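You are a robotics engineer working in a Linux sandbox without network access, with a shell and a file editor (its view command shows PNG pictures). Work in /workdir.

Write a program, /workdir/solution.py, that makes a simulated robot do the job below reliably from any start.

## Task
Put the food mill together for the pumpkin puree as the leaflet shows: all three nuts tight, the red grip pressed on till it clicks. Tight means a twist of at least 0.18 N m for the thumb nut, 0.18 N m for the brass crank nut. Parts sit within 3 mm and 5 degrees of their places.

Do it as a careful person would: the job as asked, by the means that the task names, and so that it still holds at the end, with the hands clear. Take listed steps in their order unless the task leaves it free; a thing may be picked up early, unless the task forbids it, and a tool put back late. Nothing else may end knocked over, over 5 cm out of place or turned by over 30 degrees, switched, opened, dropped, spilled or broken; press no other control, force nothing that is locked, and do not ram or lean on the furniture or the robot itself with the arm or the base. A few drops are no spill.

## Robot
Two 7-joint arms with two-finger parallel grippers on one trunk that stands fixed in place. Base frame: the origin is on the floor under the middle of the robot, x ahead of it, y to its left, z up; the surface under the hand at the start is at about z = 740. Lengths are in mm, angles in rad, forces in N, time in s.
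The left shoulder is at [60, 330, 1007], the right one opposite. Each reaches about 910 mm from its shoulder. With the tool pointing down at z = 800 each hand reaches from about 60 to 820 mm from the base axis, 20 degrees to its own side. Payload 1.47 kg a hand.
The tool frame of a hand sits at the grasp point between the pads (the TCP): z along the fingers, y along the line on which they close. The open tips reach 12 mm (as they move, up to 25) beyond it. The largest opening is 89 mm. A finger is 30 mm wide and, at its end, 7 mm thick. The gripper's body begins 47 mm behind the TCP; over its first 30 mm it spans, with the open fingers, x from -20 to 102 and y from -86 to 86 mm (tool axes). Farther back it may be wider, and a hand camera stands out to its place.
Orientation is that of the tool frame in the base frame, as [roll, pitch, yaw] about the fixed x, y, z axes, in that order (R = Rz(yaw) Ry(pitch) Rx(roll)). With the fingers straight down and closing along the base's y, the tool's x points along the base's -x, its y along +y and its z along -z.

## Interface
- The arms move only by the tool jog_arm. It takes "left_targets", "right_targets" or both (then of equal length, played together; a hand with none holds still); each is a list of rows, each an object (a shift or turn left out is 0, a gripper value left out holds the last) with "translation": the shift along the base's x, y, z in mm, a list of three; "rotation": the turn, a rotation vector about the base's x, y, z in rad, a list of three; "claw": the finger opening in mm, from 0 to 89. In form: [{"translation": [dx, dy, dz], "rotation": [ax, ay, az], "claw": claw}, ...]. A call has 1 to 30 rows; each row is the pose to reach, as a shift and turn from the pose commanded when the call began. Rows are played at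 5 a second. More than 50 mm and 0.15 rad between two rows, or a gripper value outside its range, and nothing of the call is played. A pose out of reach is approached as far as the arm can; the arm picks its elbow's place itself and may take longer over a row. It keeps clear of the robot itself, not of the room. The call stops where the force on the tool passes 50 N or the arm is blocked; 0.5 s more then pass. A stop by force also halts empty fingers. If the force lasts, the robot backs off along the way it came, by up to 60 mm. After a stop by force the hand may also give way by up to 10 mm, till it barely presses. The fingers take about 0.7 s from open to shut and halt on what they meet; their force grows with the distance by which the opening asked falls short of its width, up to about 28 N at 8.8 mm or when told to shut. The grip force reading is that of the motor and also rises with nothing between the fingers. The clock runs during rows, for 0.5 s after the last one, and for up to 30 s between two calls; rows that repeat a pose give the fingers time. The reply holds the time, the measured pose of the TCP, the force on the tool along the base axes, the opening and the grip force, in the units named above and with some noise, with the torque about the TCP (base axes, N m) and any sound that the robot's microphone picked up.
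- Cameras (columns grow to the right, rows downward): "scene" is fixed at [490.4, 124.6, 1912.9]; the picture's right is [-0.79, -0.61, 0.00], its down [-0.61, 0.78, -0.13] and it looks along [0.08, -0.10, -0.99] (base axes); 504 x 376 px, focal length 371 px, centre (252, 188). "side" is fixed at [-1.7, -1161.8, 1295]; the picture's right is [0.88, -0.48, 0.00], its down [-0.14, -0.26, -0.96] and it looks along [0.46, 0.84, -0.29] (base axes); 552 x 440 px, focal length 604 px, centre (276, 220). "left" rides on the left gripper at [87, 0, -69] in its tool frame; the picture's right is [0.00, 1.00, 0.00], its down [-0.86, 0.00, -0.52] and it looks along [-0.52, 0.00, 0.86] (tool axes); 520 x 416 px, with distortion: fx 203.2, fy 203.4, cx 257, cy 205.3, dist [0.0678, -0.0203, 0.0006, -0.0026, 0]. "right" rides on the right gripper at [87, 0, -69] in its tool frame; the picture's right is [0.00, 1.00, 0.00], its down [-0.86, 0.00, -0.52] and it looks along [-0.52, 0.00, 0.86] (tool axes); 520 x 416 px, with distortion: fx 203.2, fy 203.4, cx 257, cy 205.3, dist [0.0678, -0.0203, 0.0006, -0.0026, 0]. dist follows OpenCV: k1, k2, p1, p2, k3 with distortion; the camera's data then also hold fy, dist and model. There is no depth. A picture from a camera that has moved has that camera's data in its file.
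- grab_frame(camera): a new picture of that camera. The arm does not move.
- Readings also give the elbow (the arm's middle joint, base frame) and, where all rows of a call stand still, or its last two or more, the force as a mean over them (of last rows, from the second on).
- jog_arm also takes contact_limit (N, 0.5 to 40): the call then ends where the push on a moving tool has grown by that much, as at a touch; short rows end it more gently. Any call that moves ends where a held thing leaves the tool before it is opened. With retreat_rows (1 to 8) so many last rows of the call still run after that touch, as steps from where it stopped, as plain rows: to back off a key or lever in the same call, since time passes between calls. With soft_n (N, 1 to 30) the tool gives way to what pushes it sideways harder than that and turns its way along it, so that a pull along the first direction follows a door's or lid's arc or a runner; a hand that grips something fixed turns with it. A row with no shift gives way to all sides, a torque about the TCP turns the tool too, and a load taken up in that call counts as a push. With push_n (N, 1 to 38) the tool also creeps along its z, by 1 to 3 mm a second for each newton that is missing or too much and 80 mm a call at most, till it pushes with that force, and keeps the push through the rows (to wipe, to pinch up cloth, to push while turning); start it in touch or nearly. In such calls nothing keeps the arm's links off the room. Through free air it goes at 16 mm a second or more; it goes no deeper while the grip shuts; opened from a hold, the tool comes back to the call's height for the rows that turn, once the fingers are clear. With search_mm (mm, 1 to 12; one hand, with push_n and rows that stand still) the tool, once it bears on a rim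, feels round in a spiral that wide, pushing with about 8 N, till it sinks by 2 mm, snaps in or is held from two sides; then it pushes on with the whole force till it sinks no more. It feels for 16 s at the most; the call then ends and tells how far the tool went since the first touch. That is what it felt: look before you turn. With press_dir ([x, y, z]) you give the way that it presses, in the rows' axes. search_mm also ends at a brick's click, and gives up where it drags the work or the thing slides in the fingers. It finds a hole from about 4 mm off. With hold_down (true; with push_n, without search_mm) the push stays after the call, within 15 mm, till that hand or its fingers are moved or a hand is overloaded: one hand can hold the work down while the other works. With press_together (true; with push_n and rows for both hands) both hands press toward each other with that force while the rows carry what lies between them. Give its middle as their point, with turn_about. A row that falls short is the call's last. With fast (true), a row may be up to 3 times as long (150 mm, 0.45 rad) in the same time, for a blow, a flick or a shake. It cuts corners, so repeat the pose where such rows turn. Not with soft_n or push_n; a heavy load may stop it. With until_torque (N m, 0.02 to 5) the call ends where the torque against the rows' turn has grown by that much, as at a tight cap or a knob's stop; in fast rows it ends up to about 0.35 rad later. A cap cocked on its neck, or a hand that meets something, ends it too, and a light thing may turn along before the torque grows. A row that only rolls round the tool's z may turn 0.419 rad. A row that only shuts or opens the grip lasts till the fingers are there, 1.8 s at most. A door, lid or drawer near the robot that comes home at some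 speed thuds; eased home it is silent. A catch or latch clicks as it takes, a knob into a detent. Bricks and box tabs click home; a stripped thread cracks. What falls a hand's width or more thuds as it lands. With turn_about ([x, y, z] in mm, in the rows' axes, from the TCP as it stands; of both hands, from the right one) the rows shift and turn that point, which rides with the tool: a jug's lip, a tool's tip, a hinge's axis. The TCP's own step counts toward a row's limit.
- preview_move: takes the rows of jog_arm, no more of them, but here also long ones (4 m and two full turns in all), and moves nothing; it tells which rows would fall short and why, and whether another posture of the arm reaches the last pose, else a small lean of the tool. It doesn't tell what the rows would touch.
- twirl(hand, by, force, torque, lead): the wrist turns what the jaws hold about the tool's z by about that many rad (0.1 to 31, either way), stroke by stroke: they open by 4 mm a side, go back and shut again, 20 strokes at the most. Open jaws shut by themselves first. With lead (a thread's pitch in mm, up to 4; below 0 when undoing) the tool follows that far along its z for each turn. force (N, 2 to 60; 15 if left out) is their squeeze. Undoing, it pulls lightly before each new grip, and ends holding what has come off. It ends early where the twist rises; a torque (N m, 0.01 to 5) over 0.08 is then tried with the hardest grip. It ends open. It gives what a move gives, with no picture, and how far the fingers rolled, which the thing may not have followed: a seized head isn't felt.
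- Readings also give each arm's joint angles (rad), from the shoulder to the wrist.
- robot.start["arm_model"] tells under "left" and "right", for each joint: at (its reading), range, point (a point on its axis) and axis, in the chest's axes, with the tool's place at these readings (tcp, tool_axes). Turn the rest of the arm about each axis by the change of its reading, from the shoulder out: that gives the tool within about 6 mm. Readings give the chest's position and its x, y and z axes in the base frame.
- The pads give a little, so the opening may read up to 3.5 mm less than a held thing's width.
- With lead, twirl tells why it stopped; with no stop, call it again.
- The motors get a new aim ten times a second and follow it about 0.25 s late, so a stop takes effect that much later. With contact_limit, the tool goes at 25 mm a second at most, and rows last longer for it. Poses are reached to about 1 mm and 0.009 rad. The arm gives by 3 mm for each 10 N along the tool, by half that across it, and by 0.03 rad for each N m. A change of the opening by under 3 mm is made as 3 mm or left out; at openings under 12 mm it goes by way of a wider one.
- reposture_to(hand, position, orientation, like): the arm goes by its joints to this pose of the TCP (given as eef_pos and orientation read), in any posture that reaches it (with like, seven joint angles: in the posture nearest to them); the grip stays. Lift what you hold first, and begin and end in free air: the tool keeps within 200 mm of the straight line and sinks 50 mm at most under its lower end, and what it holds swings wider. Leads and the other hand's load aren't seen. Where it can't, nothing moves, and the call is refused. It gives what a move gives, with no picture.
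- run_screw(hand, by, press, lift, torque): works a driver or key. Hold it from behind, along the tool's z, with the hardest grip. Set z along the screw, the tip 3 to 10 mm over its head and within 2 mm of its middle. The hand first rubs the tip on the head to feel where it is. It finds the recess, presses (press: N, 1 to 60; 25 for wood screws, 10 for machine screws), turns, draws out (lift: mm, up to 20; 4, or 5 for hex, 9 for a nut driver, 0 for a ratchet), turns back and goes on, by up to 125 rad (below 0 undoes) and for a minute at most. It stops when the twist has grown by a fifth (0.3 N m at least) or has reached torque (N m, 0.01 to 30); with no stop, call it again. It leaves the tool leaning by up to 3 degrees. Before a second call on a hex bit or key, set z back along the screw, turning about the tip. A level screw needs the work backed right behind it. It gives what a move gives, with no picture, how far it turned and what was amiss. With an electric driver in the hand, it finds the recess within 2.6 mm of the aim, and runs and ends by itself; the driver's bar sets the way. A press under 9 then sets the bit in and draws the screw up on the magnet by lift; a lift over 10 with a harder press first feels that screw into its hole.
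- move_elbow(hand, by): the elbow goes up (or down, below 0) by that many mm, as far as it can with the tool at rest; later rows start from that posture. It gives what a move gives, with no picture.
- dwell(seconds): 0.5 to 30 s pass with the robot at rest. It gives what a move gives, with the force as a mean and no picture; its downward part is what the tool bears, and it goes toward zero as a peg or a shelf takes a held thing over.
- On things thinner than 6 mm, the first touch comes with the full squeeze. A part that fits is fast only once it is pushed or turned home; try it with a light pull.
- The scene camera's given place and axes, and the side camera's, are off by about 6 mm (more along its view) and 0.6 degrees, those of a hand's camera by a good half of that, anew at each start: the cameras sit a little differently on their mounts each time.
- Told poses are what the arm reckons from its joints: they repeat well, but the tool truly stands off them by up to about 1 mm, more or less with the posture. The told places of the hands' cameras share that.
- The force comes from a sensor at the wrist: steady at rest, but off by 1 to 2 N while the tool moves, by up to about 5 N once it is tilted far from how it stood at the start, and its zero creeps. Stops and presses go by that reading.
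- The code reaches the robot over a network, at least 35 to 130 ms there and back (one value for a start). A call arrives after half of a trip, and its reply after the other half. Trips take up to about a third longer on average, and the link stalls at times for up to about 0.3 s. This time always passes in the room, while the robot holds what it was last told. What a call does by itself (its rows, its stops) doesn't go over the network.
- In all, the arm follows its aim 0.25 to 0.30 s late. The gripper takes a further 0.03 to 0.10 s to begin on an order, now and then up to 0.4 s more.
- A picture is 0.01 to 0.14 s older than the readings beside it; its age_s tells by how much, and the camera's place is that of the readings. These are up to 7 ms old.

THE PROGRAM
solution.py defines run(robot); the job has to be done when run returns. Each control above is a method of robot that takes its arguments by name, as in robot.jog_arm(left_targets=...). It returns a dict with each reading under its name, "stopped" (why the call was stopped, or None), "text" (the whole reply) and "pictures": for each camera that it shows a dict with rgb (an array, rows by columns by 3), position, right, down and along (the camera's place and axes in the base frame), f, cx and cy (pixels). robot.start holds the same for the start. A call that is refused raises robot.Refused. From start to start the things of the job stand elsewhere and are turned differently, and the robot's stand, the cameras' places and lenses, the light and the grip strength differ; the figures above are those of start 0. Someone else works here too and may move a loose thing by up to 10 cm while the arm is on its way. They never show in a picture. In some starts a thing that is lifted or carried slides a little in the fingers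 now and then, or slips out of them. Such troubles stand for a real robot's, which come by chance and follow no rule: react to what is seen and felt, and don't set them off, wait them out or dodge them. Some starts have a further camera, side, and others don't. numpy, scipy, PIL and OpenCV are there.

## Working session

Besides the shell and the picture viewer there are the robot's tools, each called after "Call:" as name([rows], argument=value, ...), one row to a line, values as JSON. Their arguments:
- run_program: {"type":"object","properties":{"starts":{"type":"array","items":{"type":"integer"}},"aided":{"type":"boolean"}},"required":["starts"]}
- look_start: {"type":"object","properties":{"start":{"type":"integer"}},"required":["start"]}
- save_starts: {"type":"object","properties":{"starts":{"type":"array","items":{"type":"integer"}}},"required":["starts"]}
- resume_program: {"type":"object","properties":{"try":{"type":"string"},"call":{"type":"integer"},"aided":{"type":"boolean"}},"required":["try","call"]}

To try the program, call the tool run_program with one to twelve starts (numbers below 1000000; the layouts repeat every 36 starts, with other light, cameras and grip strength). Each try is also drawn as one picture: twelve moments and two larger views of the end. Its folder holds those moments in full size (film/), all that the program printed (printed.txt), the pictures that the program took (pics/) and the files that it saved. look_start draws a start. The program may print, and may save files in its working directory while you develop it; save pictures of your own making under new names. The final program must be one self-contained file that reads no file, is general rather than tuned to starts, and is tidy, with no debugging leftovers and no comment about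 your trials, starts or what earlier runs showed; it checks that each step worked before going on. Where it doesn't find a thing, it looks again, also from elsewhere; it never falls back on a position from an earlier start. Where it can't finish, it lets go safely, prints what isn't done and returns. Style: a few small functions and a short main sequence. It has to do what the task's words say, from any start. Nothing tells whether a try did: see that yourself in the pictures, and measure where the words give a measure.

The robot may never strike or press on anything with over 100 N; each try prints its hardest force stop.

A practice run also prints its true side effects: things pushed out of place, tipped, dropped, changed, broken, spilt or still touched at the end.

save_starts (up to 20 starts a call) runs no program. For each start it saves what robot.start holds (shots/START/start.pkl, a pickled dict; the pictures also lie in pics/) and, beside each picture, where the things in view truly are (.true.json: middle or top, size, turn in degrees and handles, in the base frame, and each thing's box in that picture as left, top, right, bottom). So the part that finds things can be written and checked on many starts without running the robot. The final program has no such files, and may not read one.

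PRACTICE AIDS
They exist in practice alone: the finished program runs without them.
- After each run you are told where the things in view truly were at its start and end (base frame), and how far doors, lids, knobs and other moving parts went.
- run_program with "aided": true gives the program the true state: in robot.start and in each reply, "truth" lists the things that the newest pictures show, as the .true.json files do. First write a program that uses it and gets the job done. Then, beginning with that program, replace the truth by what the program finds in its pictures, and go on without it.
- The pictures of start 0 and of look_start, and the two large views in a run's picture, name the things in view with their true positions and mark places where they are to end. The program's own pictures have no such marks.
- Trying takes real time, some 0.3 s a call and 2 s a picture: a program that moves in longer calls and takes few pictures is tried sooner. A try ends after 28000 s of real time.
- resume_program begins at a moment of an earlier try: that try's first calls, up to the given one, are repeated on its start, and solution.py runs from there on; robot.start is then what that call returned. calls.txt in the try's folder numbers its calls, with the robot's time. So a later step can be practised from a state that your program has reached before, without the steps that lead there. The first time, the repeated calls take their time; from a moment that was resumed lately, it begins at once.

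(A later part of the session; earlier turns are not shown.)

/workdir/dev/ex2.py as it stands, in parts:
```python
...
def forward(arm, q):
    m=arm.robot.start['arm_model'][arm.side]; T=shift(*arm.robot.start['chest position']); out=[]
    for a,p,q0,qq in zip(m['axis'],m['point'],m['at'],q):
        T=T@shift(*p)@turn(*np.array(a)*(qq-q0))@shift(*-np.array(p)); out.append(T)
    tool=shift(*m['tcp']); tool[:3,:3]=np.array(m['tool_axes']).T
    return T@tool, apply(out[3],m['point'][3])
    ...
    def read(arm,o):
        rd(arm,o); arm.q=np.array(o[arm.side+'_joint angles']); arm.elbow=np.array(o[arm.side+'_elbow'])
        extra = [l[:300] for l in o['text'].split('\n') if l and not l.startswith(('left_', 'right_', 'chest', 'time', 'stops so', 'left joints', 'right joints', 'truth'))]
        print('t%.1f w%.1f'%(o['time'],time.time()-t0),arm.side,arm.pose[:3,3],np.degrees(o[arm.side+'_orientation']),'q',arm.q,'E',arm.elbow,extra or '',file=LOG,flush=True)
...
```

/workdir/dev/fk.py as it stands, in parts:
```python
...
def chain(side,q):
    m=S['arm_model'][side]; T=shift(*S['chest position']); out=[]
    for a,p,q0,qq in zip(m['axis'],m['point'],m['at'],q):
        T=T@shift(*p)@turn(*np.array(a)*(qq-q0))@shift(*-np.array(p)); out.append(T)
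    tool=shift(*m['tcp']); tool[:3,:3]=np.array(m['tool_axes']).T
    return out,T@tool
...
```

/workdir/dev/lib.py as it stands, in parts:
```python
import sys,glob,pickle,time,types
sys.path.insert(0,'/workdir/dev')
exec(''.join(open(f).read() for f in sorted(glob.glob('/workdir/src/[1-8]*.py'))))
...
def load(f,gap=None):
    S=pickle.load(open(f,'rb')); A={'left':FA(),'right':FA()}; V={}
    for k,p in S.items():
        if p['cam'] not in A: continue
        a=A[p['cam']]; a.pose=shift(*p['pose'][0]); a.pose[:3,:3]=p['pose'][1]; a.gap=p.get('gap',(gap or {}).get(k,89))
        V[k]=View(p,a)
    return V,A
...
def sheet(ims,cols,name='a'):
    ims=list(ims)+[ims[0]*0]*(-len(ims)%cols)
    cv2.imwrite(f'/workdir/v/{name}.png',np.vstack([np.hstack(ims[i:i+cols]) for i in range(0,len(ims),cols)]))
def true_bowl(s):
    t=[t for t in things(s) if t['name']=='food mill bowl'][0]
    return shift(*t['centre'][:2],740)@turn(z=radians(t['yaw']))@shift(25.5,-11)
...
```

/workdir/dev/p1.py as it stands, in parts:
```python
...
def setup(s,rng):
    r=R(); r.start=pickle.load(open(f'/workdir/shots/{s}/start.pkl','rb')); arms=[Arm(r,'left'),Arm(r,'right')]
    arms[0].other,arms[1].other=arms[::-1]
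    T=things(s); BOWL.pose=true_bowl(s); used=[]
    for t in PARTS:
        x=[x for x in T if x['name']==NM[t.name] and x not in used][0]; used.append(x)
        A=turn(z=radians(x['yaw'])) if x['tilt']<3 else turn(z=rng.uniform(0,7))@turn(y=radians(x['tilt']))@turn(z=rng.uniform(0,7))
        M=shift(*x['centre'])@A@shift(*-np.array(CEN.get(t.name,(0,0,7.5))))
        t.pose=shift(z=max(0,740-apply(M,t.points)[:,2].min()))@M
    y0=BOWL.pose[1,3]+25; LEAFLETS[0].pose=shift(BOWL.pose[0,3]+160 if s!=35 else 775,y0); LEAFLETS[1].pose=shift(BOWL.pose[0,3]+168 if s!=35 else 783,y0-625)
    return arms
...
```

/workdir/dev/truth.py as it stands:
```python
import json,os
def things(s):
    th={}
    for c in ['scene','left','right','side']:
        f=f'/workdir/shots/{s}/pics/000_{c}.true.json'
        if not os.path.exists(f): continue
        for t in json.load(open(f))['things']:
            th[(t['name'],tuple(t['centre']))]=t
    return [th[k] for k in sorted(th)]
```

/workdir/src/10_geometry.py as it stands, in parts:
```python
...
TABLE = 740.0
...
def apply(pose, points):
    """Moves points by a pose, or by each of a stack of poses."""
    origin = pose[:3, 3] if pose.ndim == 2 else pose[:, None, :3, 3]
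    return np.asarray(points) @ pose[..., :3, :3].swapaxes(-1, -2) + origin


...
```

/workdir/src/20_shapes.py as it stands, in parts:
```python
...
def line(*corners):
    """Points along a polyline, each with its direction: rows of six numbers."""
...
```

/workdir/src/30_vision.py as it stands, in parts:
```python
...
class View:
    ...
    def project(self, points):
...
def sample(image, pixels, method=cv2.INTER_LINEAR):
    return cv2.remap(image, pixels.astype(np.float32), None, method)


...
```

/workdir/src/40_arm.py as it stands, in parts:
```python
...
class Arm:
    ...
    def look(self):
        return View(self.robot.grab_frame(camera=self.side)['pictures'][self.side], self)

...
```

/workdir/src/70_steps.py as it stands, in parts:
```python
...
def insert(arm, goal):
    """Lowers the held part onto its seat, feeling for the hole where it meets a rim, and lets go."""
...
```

```bash
cd /workdir; cut -c1-400 runs/016_start0/log.txt
```

```text
t0.0 w0.0 left [ 375.2  112.2 1074.2] [-179.97    0.    179.97] q [ 0.91 -0.34 -0.25  2.06 -0.08  1.41 -2.46] E [  40.   377.1 1300.1] 
t6.3 w5.6 right [ 369.6 -412.2 1020.2] [-179.79    0.     -0.23] q [ 0.1  -0.57 -0.29  2.38 -0.15  1.31 -0.1 ] E [ -54.2 -356.  1280.9] 
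# elbow 100
t7.3 w7.1 left [ 375.2  112.2 1074.2] [-179.97    0.    179.97] q [ 0.91 -0.34 -0.25  2.06 -0.08  1.41 -2.46] E [  40.   376.9 1300. ] ['left hand out of reach, approached as far as the arm can: row 1']
# reposture like [-0.57 -0.48  0.65  2.25  0.3   1.3  -0.05]
t10.9 w10.3 left [ 419.8  250.1 1019.8] [179.79   0.     0.  ] q [-0.52 -0.47  0.61  2.25  0.28  1.29 -0.04] E [  -7.   256.9 1287.8] 
t13.7 w13.0 left [ 419.8  249.8 1019.9] [179.91  -0.11  -0.11] q [-0.52 -0.47  0.61  2.25  0.28  1.29 -0.04] E [  -7.   256.9 1287.8] 
t17.3 w16.6 left [ 419.8  249.8 1019.9] [179.91  -0.11  -0.11] q [-0.52 -0.47  0.61  2.25  0.28  1.29 -0.04] E [  -7.   256.9 1287.8] 
# go (455, 100, 930) 0 0.45
t18.8 w18.3 left [455.4 100.1 930. ] [-179.56  -25.21    0.23] q [-0.55 -0.47  1.16  2.5   0.35  0.5   0.36] E [ -12.   228.9 1276.9] 
# go (455, 260, 930) 0 0.45
t20.4 w20.3 left [454.3 260.4 929.7] [179.51 -26.24  -0.11] q [-0.37 -0.53  0.63  2.74  0.49  0.43 -0.15] E [ -32.9  261.1 1281. ] 
# go (670, 380, 1000) 0 0.5
t22.8 w22.2 left [598.3 339.2 977.3] [-179.85  -27.67   -0.11] q [-0.66 -0.07  0.64  2.27  0.11  0.45 -0.1 ] E [  96.   318.  1301.8] 
t24.7 w23.8 left [670.1 380.2 999.3] [179.68 -28.82   0.  ] q [-0.66  0.17  0.59  1.97 -0.08  0.53 -0.04] E [ 150.9  364.  1288.1] 
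# go (584, -38, 965) -2.3 0
t26.2 w25.5 left [653.9 301.  993.5] [-169.71  -21.2   -26.81] q [-0.57  0.16  0.65  1.95 -0.2   0.66 -0.25] E [ 151.9  351.1 1288.9] 
t27.7 w26.7 left [637.3 221.1 986.2] [-166.22  -11.34  -51.91] q [-0.52  0.23  0.78  1.87 -0.32  0.82 -0.47] E [ 169.   350.2 1282.9] 
t29.2 w28.0 left [621.1 141.3 979.6] [-167.99   -3.04  -75.57] q [-0.38  0.36  0.84  1.73 -0.42  1.   -0.71] E [ 200.1  343.  1269.2] 
t30.7 w29.3 left [604.5  62.3 972.9] [-173.61    1.03 -100.38] q [-0.2   0.53  0.88  1.53 -0.5   1.19 -0.99] E [ 242.   325.9 1241.8] 
t32.2 w30.9 left [588.1 -18.9 966.9] [-178.71    0.8  -125.31] q [ 0.03  0.73  0.89  1.25 -0.57  1.39 -1.31] E [ 278.9  282.  1203. ] 
t33.1 w31.7 left [584.  -37.8 965. ] [ 179.91   -0.11 -131.89] q [ 0.1   0.79  0.89  1.15 -0.59  1.45 -1.41] E [ 286.  267. 1190.] 
# go (584, -38, 965) 1.1 0
t34.6 w32.9 left [583.9 -38.1 964.4] [ 179.91   -0.11 -100.9 ] q [ 0.12  0.77  0.83  1.16 -0.54  1.43 -0.88] E [ 282.   263.1 1193.9] 
t36.1 w34.4 left [583.9 -38.1 965.5] [179.97   0.   -69.21] q [ 0.17  0.73  0.73  1.16 -0.47  1.41 -0.36] E [ 274.9  256.  1199. ] 
t37.6 w35.9 left [584.  -37.8 965. ] [179.97   0.11 -38.39] q [ 0.23  0.7   0.63  1.17 -0.39  1.39  0.14] E [ 269.  250. 1203.] 
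t39.1 w37.1 left [584.1 -37.9 965.3] [179.91   0.11  -7.22] q [ 0.26  0.69  0.56  1.17 -0.35  1.38  0.66] E [ 265.1  245.8 1205.1] 
t40.6 w38.3 left [583.8 -37.3 964.5] [-179.79   -0.34   24.01] q [ 0.33  0.66  0.46  1.18 -0.29  1.36  1.18] E [ 258.1  239.1 1208.9] 
t42.2 w39.9 left [584.5 -38.5 965.2] [179.97   0.29  55.29] q [ 0.38  0.65  0.36  1.17 -0.21  1.36  1.69] E [ 253.8  231.8 1210.1] 
t43.2 w41.2 left [583.4 -37.8 964.8] [179.91  -0.11  63.14] q [ 0.4   0.64  0.33  1.19 -0.2   1.35  1.82] E [ 251.  231. 1213.] 
# go (455, 100, 930) 0 0.45
t44.9 w42.4 left [540.8   8.2 953.3] [174.35  -6.19  42.23] q [ 0.24  0.31  0.43  1.75 -0.26  1.01  1.5 ] E [ 186.2  276.8 1270.9] 
t46.5 w43.6 left [497.4  54.  941.9] [173.61 -16.27  21.83] q [ 0.17  0.03  0.45  2.17 -0.29  0.72  1.18] E [ 110.8  297.9 1299.1] 
t48.2 w45.4 left [455.   99.8 929.5] [179.91 -25.78   0.17] q [ 0.17 -0.22  0.41  2.51 -0.35  0.48  0.88] E [  40.  312. 1303.] 
# go (455, 260, 930) 0 0.45
t50.5 w48.1 left [456.6 259.5 930.8] [179.91 -25.78   0.17] q [ 0.17 -0.44  0.02  2.75 -0.19  0.4   0.36] E [ -16.1  342.  1295. ] 
# elbow -20
t52.0 w49.3 left [456.4 259.5 930.5] [179.79 -25.78   0.17] q [-0.41 -0.54  0.68  2.73  0.51  0.45 -0.15] E [ -31.9  254.  1279.9] 
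# elbow 100
t53.6 w50.5 left [456.1 259.7 930.3] [179.91 -25.78   0.29] q [ 0.12 -0.44  0.08  2.75 -0.14  0.39  0.32] E [ -18.2  335.  1294.1] ['left hand out of reach, approached as far as the arm can: row 1']
# elbow -20
t55.1 w52.2 left [456.2 259.3 930.4] [179.79 -25.78   0.23] q [-0.42 -0.54  0.68  2.73  0.52  0.45 -0.15] E [ -31.9  253.  1279. ] 
# reposture like [-0.53 -0.59  0.8   2.71  0.67  0.49 -0.26]
t57.1 w53.5 left [455.9 259.9 929.8] [179.91 -25.78   0.23] q [-0.54 -0.59  0.81  2.71  0.68  0.49 -0.27] E [ -35.   228.1 1270.1] 
# go (370, 330, 1020) 0 0
t59.4 w55.2 left [ 370.2  328.9 1020.5] [179.74  -0.17   0.  ] q [-0.67 -0.69  0.51  2.4   0.33  1.37 -0.33] E [ -41.9  216.9 1263. ] 
# go (600, 50, 950) -0.4 0
t61.8 w57.7 left [472.3 206.5 988.6] [179.97  -0.11 -10.08] q [-0.71 -0.25  0.93  2.13  0.22  1.17 -0.06] E [  56.2  270.9 1299. ] 
t63.3 w59.0 left [575.   80.3 958.1] [-179.79    0.17  -20.4 ] q [-0.3   0.54  0.97  1.59 -0.46  1.26  0.39] E [ 240.9  340.9 1243. ] 
t65.1 w60.3 left [599.5  49.6 949.9] [179.91  -0.11 -23.09] q [-0.15  0.67  0.91  1.41 -0.53  1.31  0.38] E [ 270.   321.1 1218. ] 
# go (600, 50, 950) 1.8 0
t69.8 w64.4 left [599.8  50.2 949.9] [-180.02    0.23  103.19] q [ 0.09  0.54  0.53  1.43 -0.27  1.24  2.44] E [ 246.   286.8 1235. ] 
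# go (600, 50, 950) -2.6 0
t76.5 w69.4 left [599.9  50.3 950.5] [-179.85   -0.4  -133.04] q [-0.29  0.84  1.2   1.39 -0.77  1.43 -1.43] E [ 293.9  348.1 1189. ] 
t77.7 w70.9 left [600.6  48.8 949.9] [ 179.68    0.11 -149.2 ] q [-0.29  0.88  1.25  1.37 -0.83  1.47 -1.68] E [ 299.9  349.  1182. ] 
# go (600, 50, 950) 1.8 0
t84.4 w77.2 left [600.1  50.6 950.3] [-179.68    0.06   87.61] q [ 0.06  0.56  0.57  1.42 -0.3   1.26  2.18] E [ 250.1  290.  1233. ] 
t85.6 w79.3 left [599.4  49.8 950.1] [179.79   0.17 103.02] q [ 0.1   0.53  0.51  1.44 -0.27  1.24  2.44] E [ 245.   286.  1236.2] 
# go (600, 50, 950) -2.6 0
t92.3 w85.3 left [600.   49.9 949.3] [ 180.02   -0.23 -133.38] q [-0.29  0.85  1.22  1.38 -0.79  1.44 -1.42] E [ 296.1  348.9 1186.9] 
t93.4 w86.9 left [600.3  50.2 951.1] [-179.79    0.17 -148.91] q [-0.3   0.87  1.25  1.39 -0.82  1.45 -1.68] E [ 298.   351.8 1184. ] 
# go (600, 50, 950) 1.8 0
t100.1 w93.2 left [599.3  49.5 949.9] [179.79   0.11  87.49] q [ 0.07  0.54  0.55  1.43 -0.29  1.24  2.18] E [ 246.9  289.  1234.9] 
t101.2 w94.7 left [600.8  51.1 949.5] [179.91  -0.23 103.19] q [ 0.09  0.55  0.53  1.42 -0.28  1.25  2.44] E [ 248.   287.  1234.1] 
# go (600, 50, 950) -2.6 0
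t107.9 w101.0 left [600.   50.1 950.1] [-179.79    0.   -133.5 ] q [-0.29  0.83  1.21  1.39 -0.78  1.43 -1.43] E [ 293.9  348.1 1190. ] 
t109.0 w102.3 left [599.9  49.7 949.7] [ 179.91    0.   -148.68] q [-0.3   0.88  1.26  1.38 -0.83  1.46 -1.67] E [ 299.9  351.1 1182. ] 
# go (370, 330, 1020) 0 0
t110.7 w103.7 left [551.3 108.5 964.1] [-179.91    0.29 -117.51] q [-0.64  0.66  1.37  1.72 -0.67  1.33 -1.18] E [ 241.   400.  1232.9] 
t112.2 w105.1 left [502.8 167.4 979.6] [179.91   0.   -86.17] q [-1.12  0.43  1.65  1.98 -0.46  1.23 -0.8 ] E [ 159.3  413.8 1275. ] 
# stop
```

```bash
cd /workdir; cat > dev/w1.py <<'E'
import sys; sys.path.insert(0,'/workdir/dev')
from lib import *
ims=[]
for s in range(36):
    S=pickle.load(open(f'/workdir/shots/{s}/start.pkl','rb')); p=S['pictures']['scene']
    R=np.c_[p['right'],p['down'],p['along']]
    x,y=np.meshgrid(np.arange(1100,100,-3.),np.arange(760,300,-3.),indexing='ij')
    c=(np.dstack([x,y,0*x+740])-p['position'])@R
    uv=c[...,:2]/c[...,2:]*p['f']+(p['cx'],p['cy'])
    im=sample(p['rgb'],uv,cv2.INTER_CUBIC)[...,::-1].copy()
    im=np.clip(im*(140/np.median(im[im>0])),0,255).astype(np.uint8)
    for yy in (450,500,550,600,650): cv2.line(im,(int((760-yy)/3),0),(int((760-yy)/3),12),(0,255,255)); cv2.line(im,(int((760-yy)/3),200),(int((760-yy)/3),206),(0,255,255))
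    b=true_bowl(s); cv2.circle(im,(int((760-b[1,3]-575)/3),int((1100-b[0,3])/3)),2,(0,0,255),-1)
    cv2.putText(im,str(s),(110,330),0,.6,(0,255,0),2); ims.append(im)
sheet(ims,12)
E
python3 dev/w1.py
```

```text
(no output)
```

View /workdir/v/a.png

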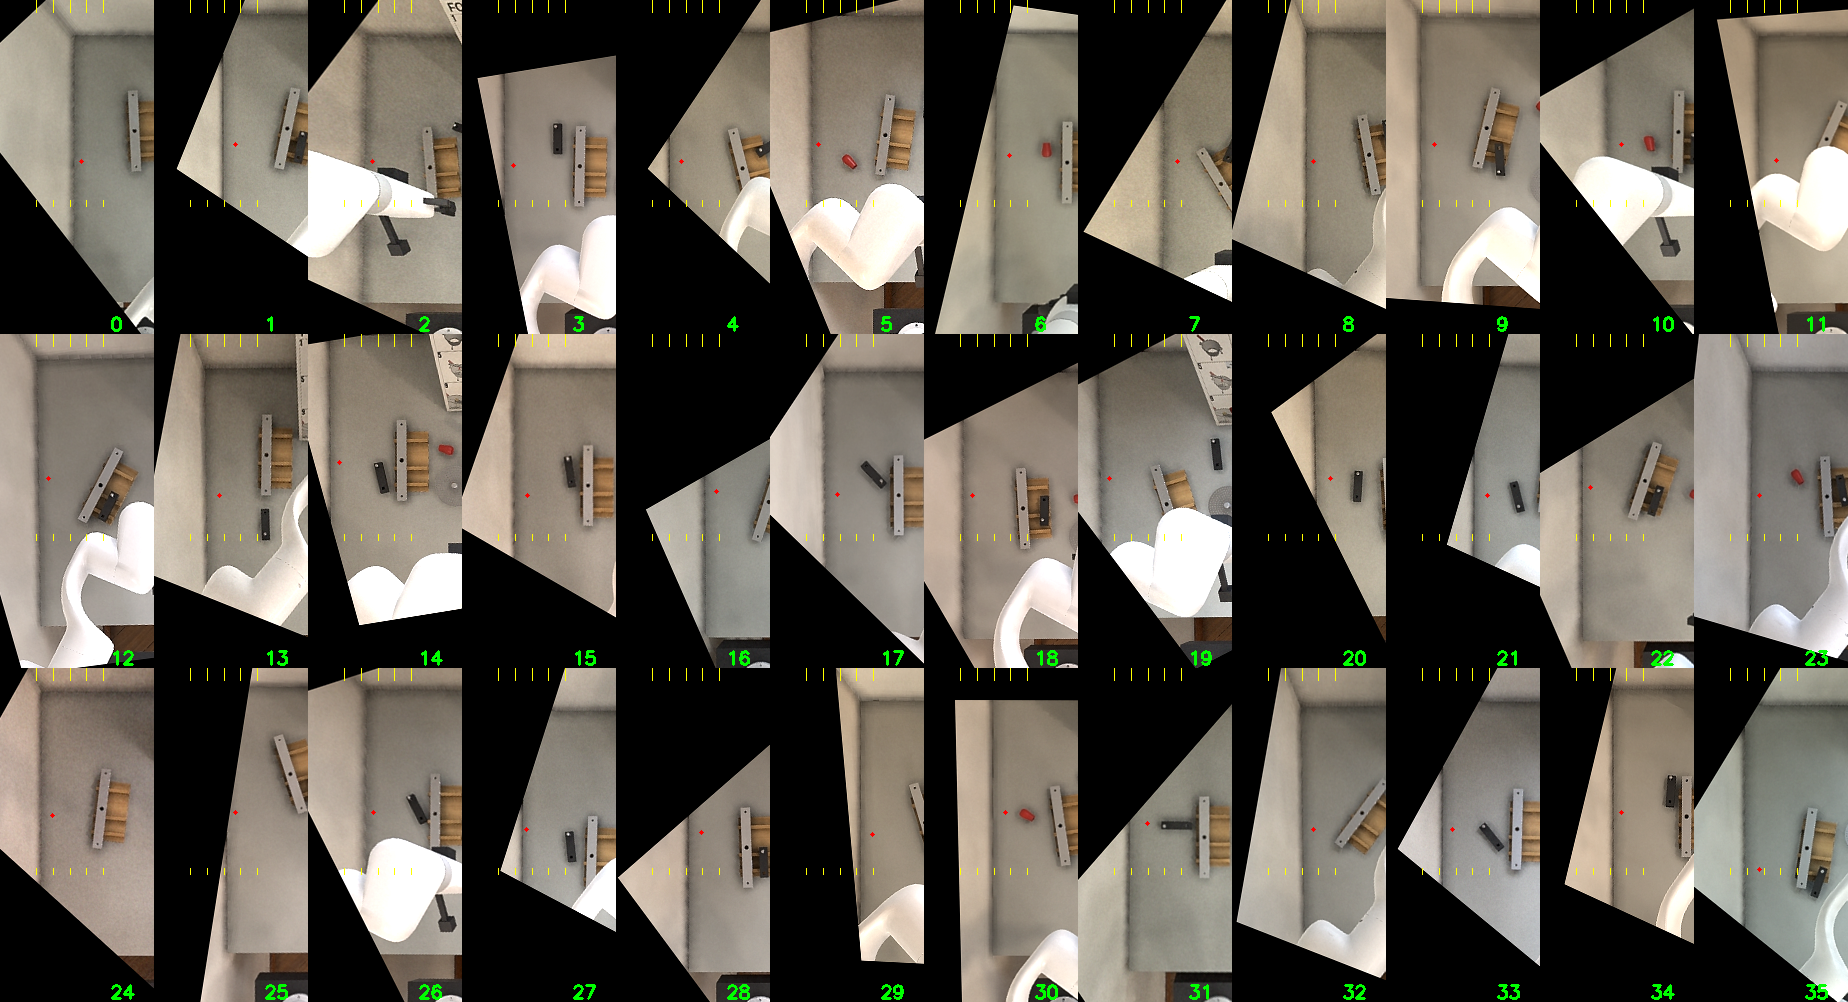

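```bash
cd /workdir; cat > dev/w2.py <<'E'
from fk import *
ims=[]
for s,side in ((5,'left'),(12,'left'),(19,'left'),(14,'left'),(18,'left'),(13,'left')):
    Z=pickle.load(open(f'/workdir/shots/{s}/start.pkl','rb')); p=Z['pictures']['scene']
    R=np.c_[p['right'],p['down'],p['along']]; m=S['arm_model'][side]
    c,t=chain(side,Z[side+'_joint angles'])
    im=cv2.resize(p['rgb'][...,::-1],None,fx=2,fy=2,interpolation=cv2.INTER_CUBIC); im=cv2.copyMakeBorder(im,0,150,0,0,0)
    def pr(P):
        q=(P-p['position'])@R; return tuple(((q[:2]/q[2]*p['f']+(p['cx'],p['cy']))*2+.5).astype(int).tolist())
    for j in (3,5):
        P=apply(c[j],m['point'][j]); a=c[j][:3,:3]@m['axis'][j]
        for d in range(-100,151,25): cv2.circle(im,pr(P+a*d),5 if d==0 else 3,(0,0,255) if d%50==0 else (255,0,0),-1)
    cv2.line(im,pr(t[:3,3]),pr(t[:3,3]-247*t[:3,2]),(0,200,0))
    ims.append(im[300:,200:])
sheet(ims,3)
E
cd dev; python3 w2.py
```

```text
(no output)
```

View /workdir/v/a.png

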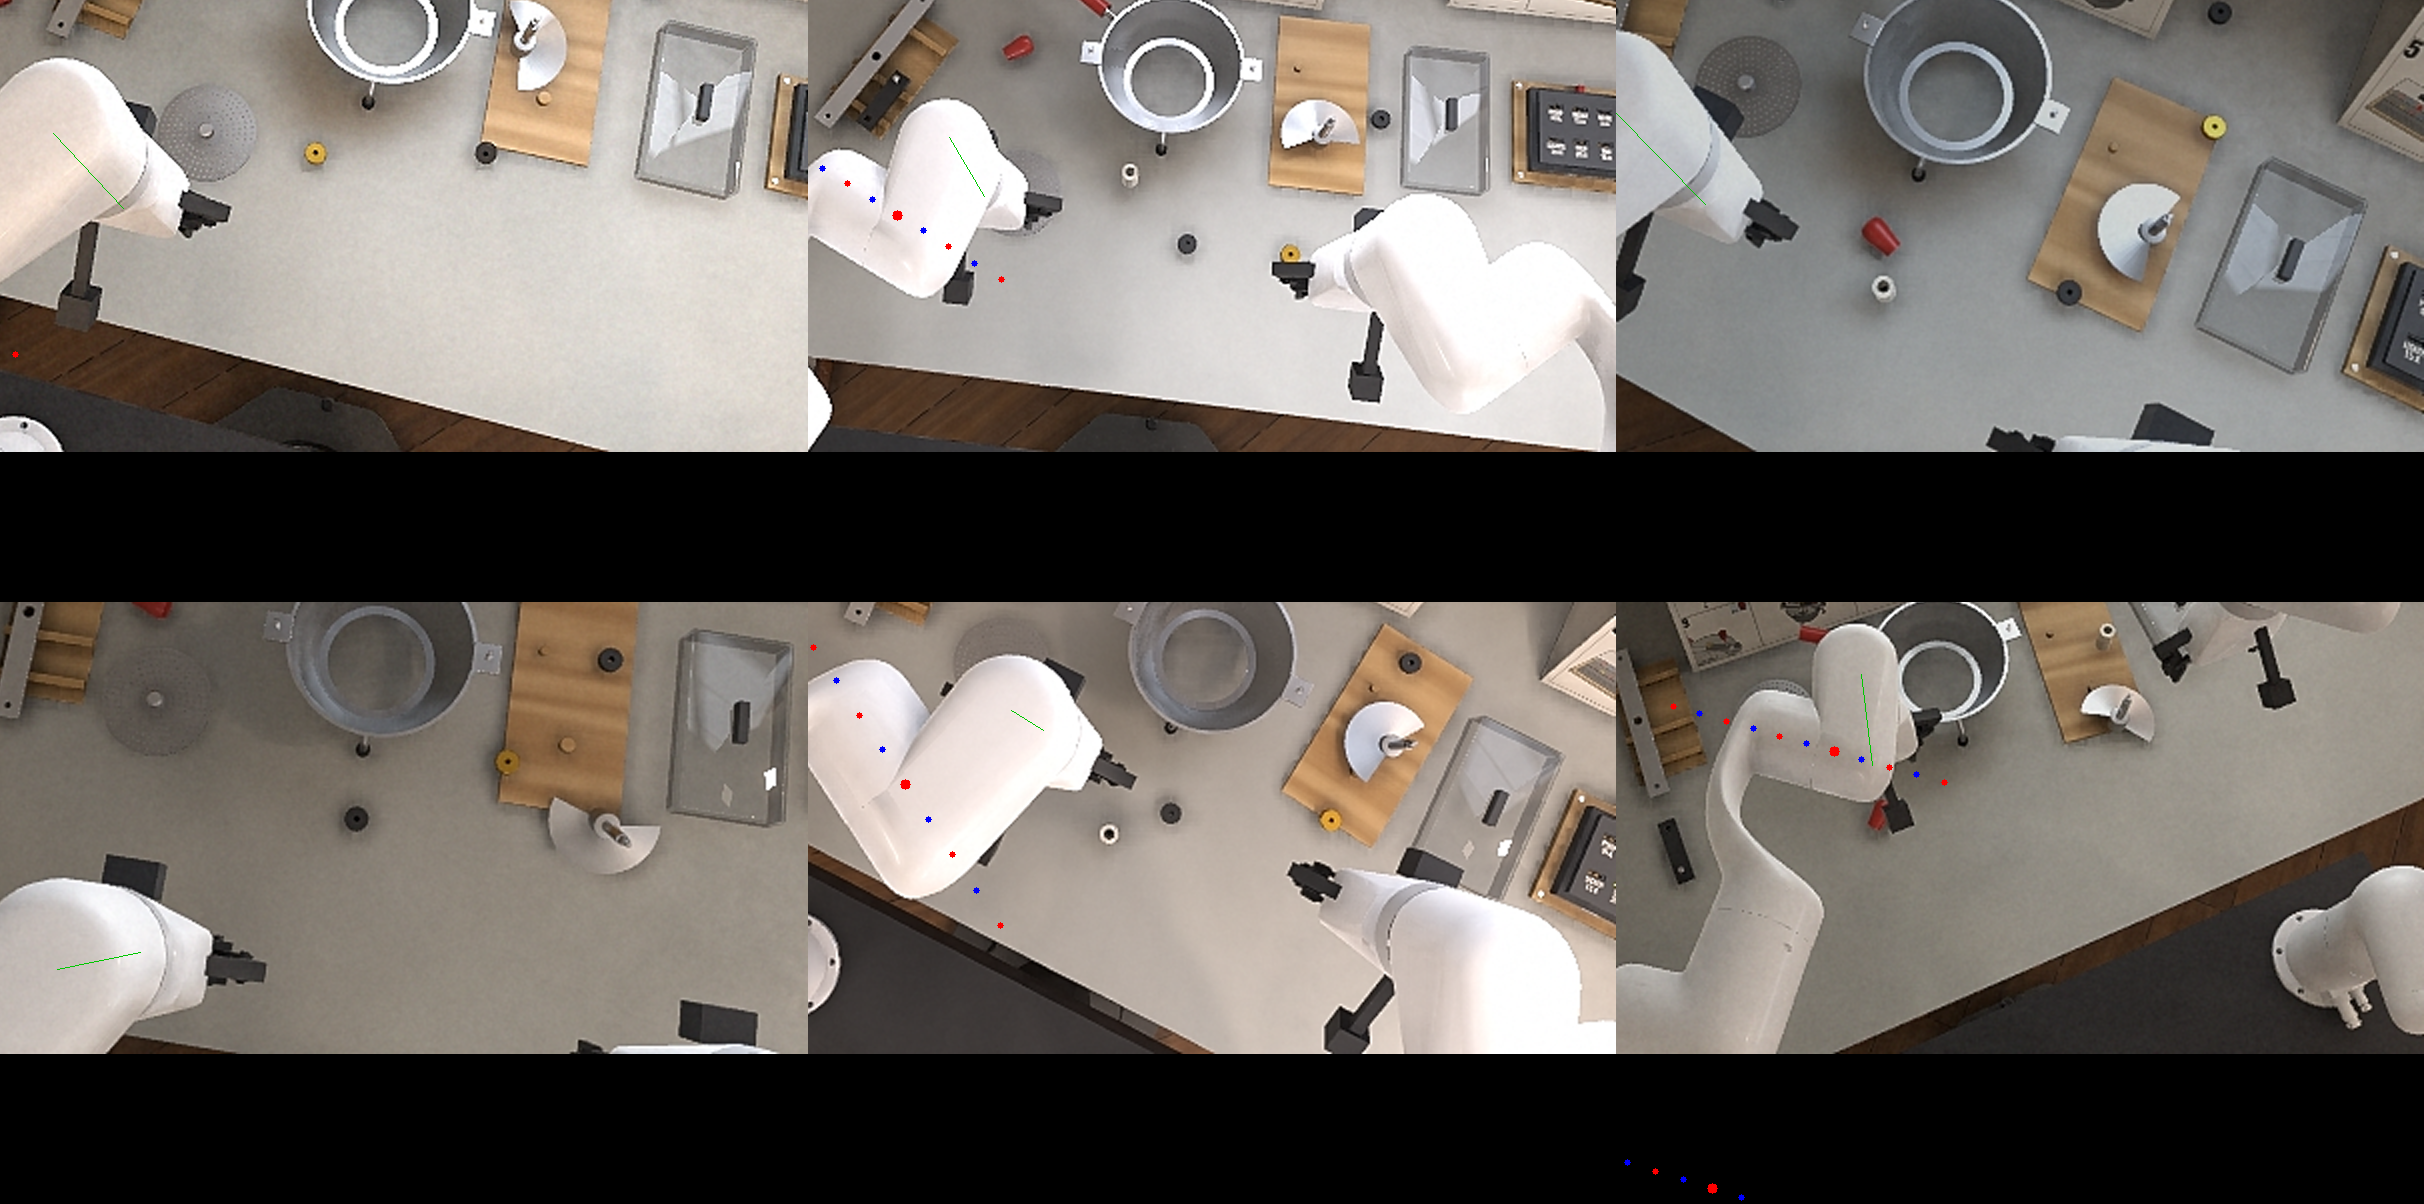

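```bash
cd /workdir; cat dev/t13.py; ls runs/014_start1; cat dev/p1.py
```

```text
exec(open('/workdir/dev/lib.py').read())
for s in map(int,sys.argv[1:]):
    V,A=load(f'/workdir/runs/014_start{s}/shots.pkl'); t0=time.time(); vs=[v for k,v in V.items() if 'c' not in k]
    for t in THINGS: t.pose=None
    q,M=find(BOWL,Sweep(vs,TABLE_AREA),[],3,FLAT); T=true_bowl(s); BOWL.pose=M; o=''
    t1=time.time()-t0
    for l in LEAFLETS:
        q2,L=find(l,Sweep(vs,LEAFLET_AREA,known()),known(),2,FLAT); o+=' L%.2f %s'%(q2,L[:2,3].round() if L is not None else None); l.pose=L if q2>.3 else None
    print(s,'%.2f'%q,show(inv(T)@M),o,'%.0f %.0fs'%(t1,time.time()-t0),flush=True)
calls.txt
film
film.png
l0.png
l1.png
l2.png
lc0.png
lc1.png
lc2.png
log.txt
pics
printed.txt
r0.png
r1.png
rc0.png
rc1.png
rc2.png
shots.pkl
solution.py
exec(open('/workdir/dev/lib.py').read())
exec(open('/workdir/dev/t6.py').read().split("def prep")[0].split('\n',1)[1])
class R: pass
class NoSweep:
    def clutter(s,p,f): return np.zeros(len(p))
def setup(s,rng):
    r=R(); r.start=pickle.load(open(f'/workdir/shots/{s}/start.pkl','rb')); arms=[Arm(r,'left'),Arm(r,'right')]
    arms[0].other,arms[1].other=arms[::-1]
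    T=things(s); BOWL.pose=true_bowl(s); used=[]
    for t in PARTS:
        x=[x for x in T if x['name']==NM[t.name] and x not in used][0]; used.append(x)
        A=turn(z=radians(x['yaw'])) if x['tilt']<3 else turn(z=rng.uniform(0,7))@turn(y=radians(x['tilt']))@turn(z=rng.uniform(0,7))
        M=shift(*x['centre'])@A@shift(*-np.array(CEN.get(t.name,(0,0,7.5))))
        t.pose=shift(z=max(0,740-apply(M,t.points)[:,2].min()))@M
    y0=BOWL.pose[1,3]+25; LEAFLETS[0].pose=shift(BOWL.pose[0,3]+160 if s!=35 else 775,y0); LEAFLETS[1].pose=shift(BOWL.pose[0,3]+168 if s!=35 else 783,y0-625)
    return arms
def desc(c,part):
    if len(c)<2: return 'NONE'
    q,arm,g,goal=c
    return '%s%.1f(%d>%d)'%(arm.side[0].upper(),q,np.degrees(tilt(part.pose@g@DOWN)),np.degrees(tilt(goal@g@DOWN)))
if __name__=='__main__':
  for s in map(int,sys.argv[1:]):
    arms=setup(s,np.random.default_rng(s)); t0=time.time(); o=[]
    for t in (DISC,PADDLE,SLEEVE,BAR,*THUMB_NUTS,CRANK,BRASS_NUT,GRIP):
        se=SEATS[t]; goals=np.array([se.pose@turn(z=a) for a in se.spins]); d=t.name.split()[-1][:3]+' '
        for k in range(3):
            c=plan_carry(arms,t,goals,se.entry+25,NoSweep(),[]); d+=desc(c,t)
            if c[0]<3.5: break
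            for tip in (0,t.tips[-1]):
                G=stopovers(t,tip,NoSweep()); c=plan_carry(arms,t,G,40,NoSweep(),[]) if len(G) and (tip or t is not GRIP) else (np.inf,)
                if c[0]<4: break
            d+='/via%d '%tip+desc(c,t)+' '
            if len(c)<2: d+='!!!!!'; break
            t.pose=c[3]
        t.pose=se.pose
        if t in TIGHT_HEIGHTS:
            w,arc,a=max(((*turning_arc(a,t,Ground(known(t))),a) for a in arms),key=lambda x:x[0]); d+=' arc%s%d/%d'%(a.side[0],len(arc),np.degrees(tilt(arc[0]@DOWN))+.5)
            t.pose=shift(*t.pose[:2,3],740+TIGHT_HEIGHTS[t])
        if t is BRASS_NUT:
            p=plan_steadying(arms); d+=' hold %s lean%d az%d arc%d/%d'%(p[0].side[0],np.degrees(tilt(p[1]@DOWN))+.5,np.degrees(heading(p[1][:3,2])),len(p[2]),np.degrees(tilt(p[2][0]@DOWN))+.5) if p else ' NOHOLD'
        o.append(d)
    print(s,' | '.join(o),'%.0fs'%(time.time()-t0),flush=True)
```

```bash
cd /workdir; export OMP_NUM_THREADS=1 OPENBLAS_NUM_THREADS=1; cat > dev/w3.py <<'E'
exec(open('/workdir/dev/lib.py').read())
def wallprofile(views):
    x, y = np.meshgrid(np.arange(420, 950, 6), np.arange(360, 860, 3))
    points, darker = np.dstack([x, y, 0 * x + TABLE]), []
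    for view in views:
        pixels = view.project(points)
        light = np.log(sample(view.image.mean(2), pixels) + 15)
        dip = (cv2.morphologyEx(light, cv2.MORPH_CLOSE, np.ones((21, 1))) - light)
        seen = cv2.erode(sample(view.clear, pixels, cv2.INTER_NEAREST), np.ones((21, 1)))
        darker.append(np.ma.masked_where(seen == 0, dip))
    d=np.ma.hstack(darker)
    return y[:, 0], np.ma.median(d, axis=1).filled(0)*(d.count(1)>40)
for s in (1,4,5,7,9,10,14,19,30,32,34,35):
    V,A=load(f'/workdir/runs/014_start{s}/shots.pkl'); vs=[v for k,v in V.items() if k in('l0','l1','l2')]
    y,p=wallprofile(vs); i=p.argmax(); q=p.copy(); q[max(i-10,0):i+10]=0
    print(s,y[i],'%.2f next %.2f at %d'%(p[i],q.max(),y[q.argmax()]),'bowl+610: %.0f'%(true_bowl(s)[1,3]+610),[v.tool[:2,3].round().tolist() for v in vs])
E
python3 dev/w3.py
```

```text
1 540 0.49 next 0.03 at 507 bowl+610: 550 [[481.0, 0.0], [690.0, 371.0], [440.0, 320.0]]
4 591 0.50 next 0.04 at 363 bowl+610: 600 [[480.0, -0.0], [690.0, 370.0], [440.0, 320.0]]
5 642 0.47 next 0.06 at 453 bowl+610: 650 [[480.0, -0.0], [690.0, 370.0], [440.0, 320.0]]
7 498 0.55 next 0.04 at 465 bowl+610: 497 [[480.0, -0.0], [690.0, 370.0], [440.0, 320.0]]
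9 645 0.44 next 0.04 at 612 bowl+610: 650 [[480.0, -0.0], [690.0, 371.0], [440.0, 320.0]]
10 543 0.52 next 0.07 at 360 bowl+610: 550 [[480.0, 0.0], [690.0, 370.0], [440.0, 320.0]]
14 699 0.42 next 0.16 at 507 bowl+610: 700 [[480.0, -0.0], [690.0, 370.0], [440.0, 320.0]]
19 702 0.42 next 0.05 at 360 bowl+610: 700 [[480.0, 0.0], [690.0, 370.0], [439.0, 320.0]]
30 549 0.50 next 0.06 at 369 bowl+610: 550 [[480.0, 0.0], [690.0, 370.0], [440.0, 320.0]]
32 546 0.50 next 0.04 at 513 bowl+610: 550 [[480.0, 0.0], [690.0, 370.0], [440.0, 320.0]]
34 543 0.48 next 0.14 at 360 bowl+610: 550 [[480.0, 0.0], [690.0, 371.0], [440.0, 320.0]]
35 591 0.46 next 0.10 at 381 bowl+610: 599 [[480.0, 0.0], [690.0, 370.0], [440.0, 320.0]]
```

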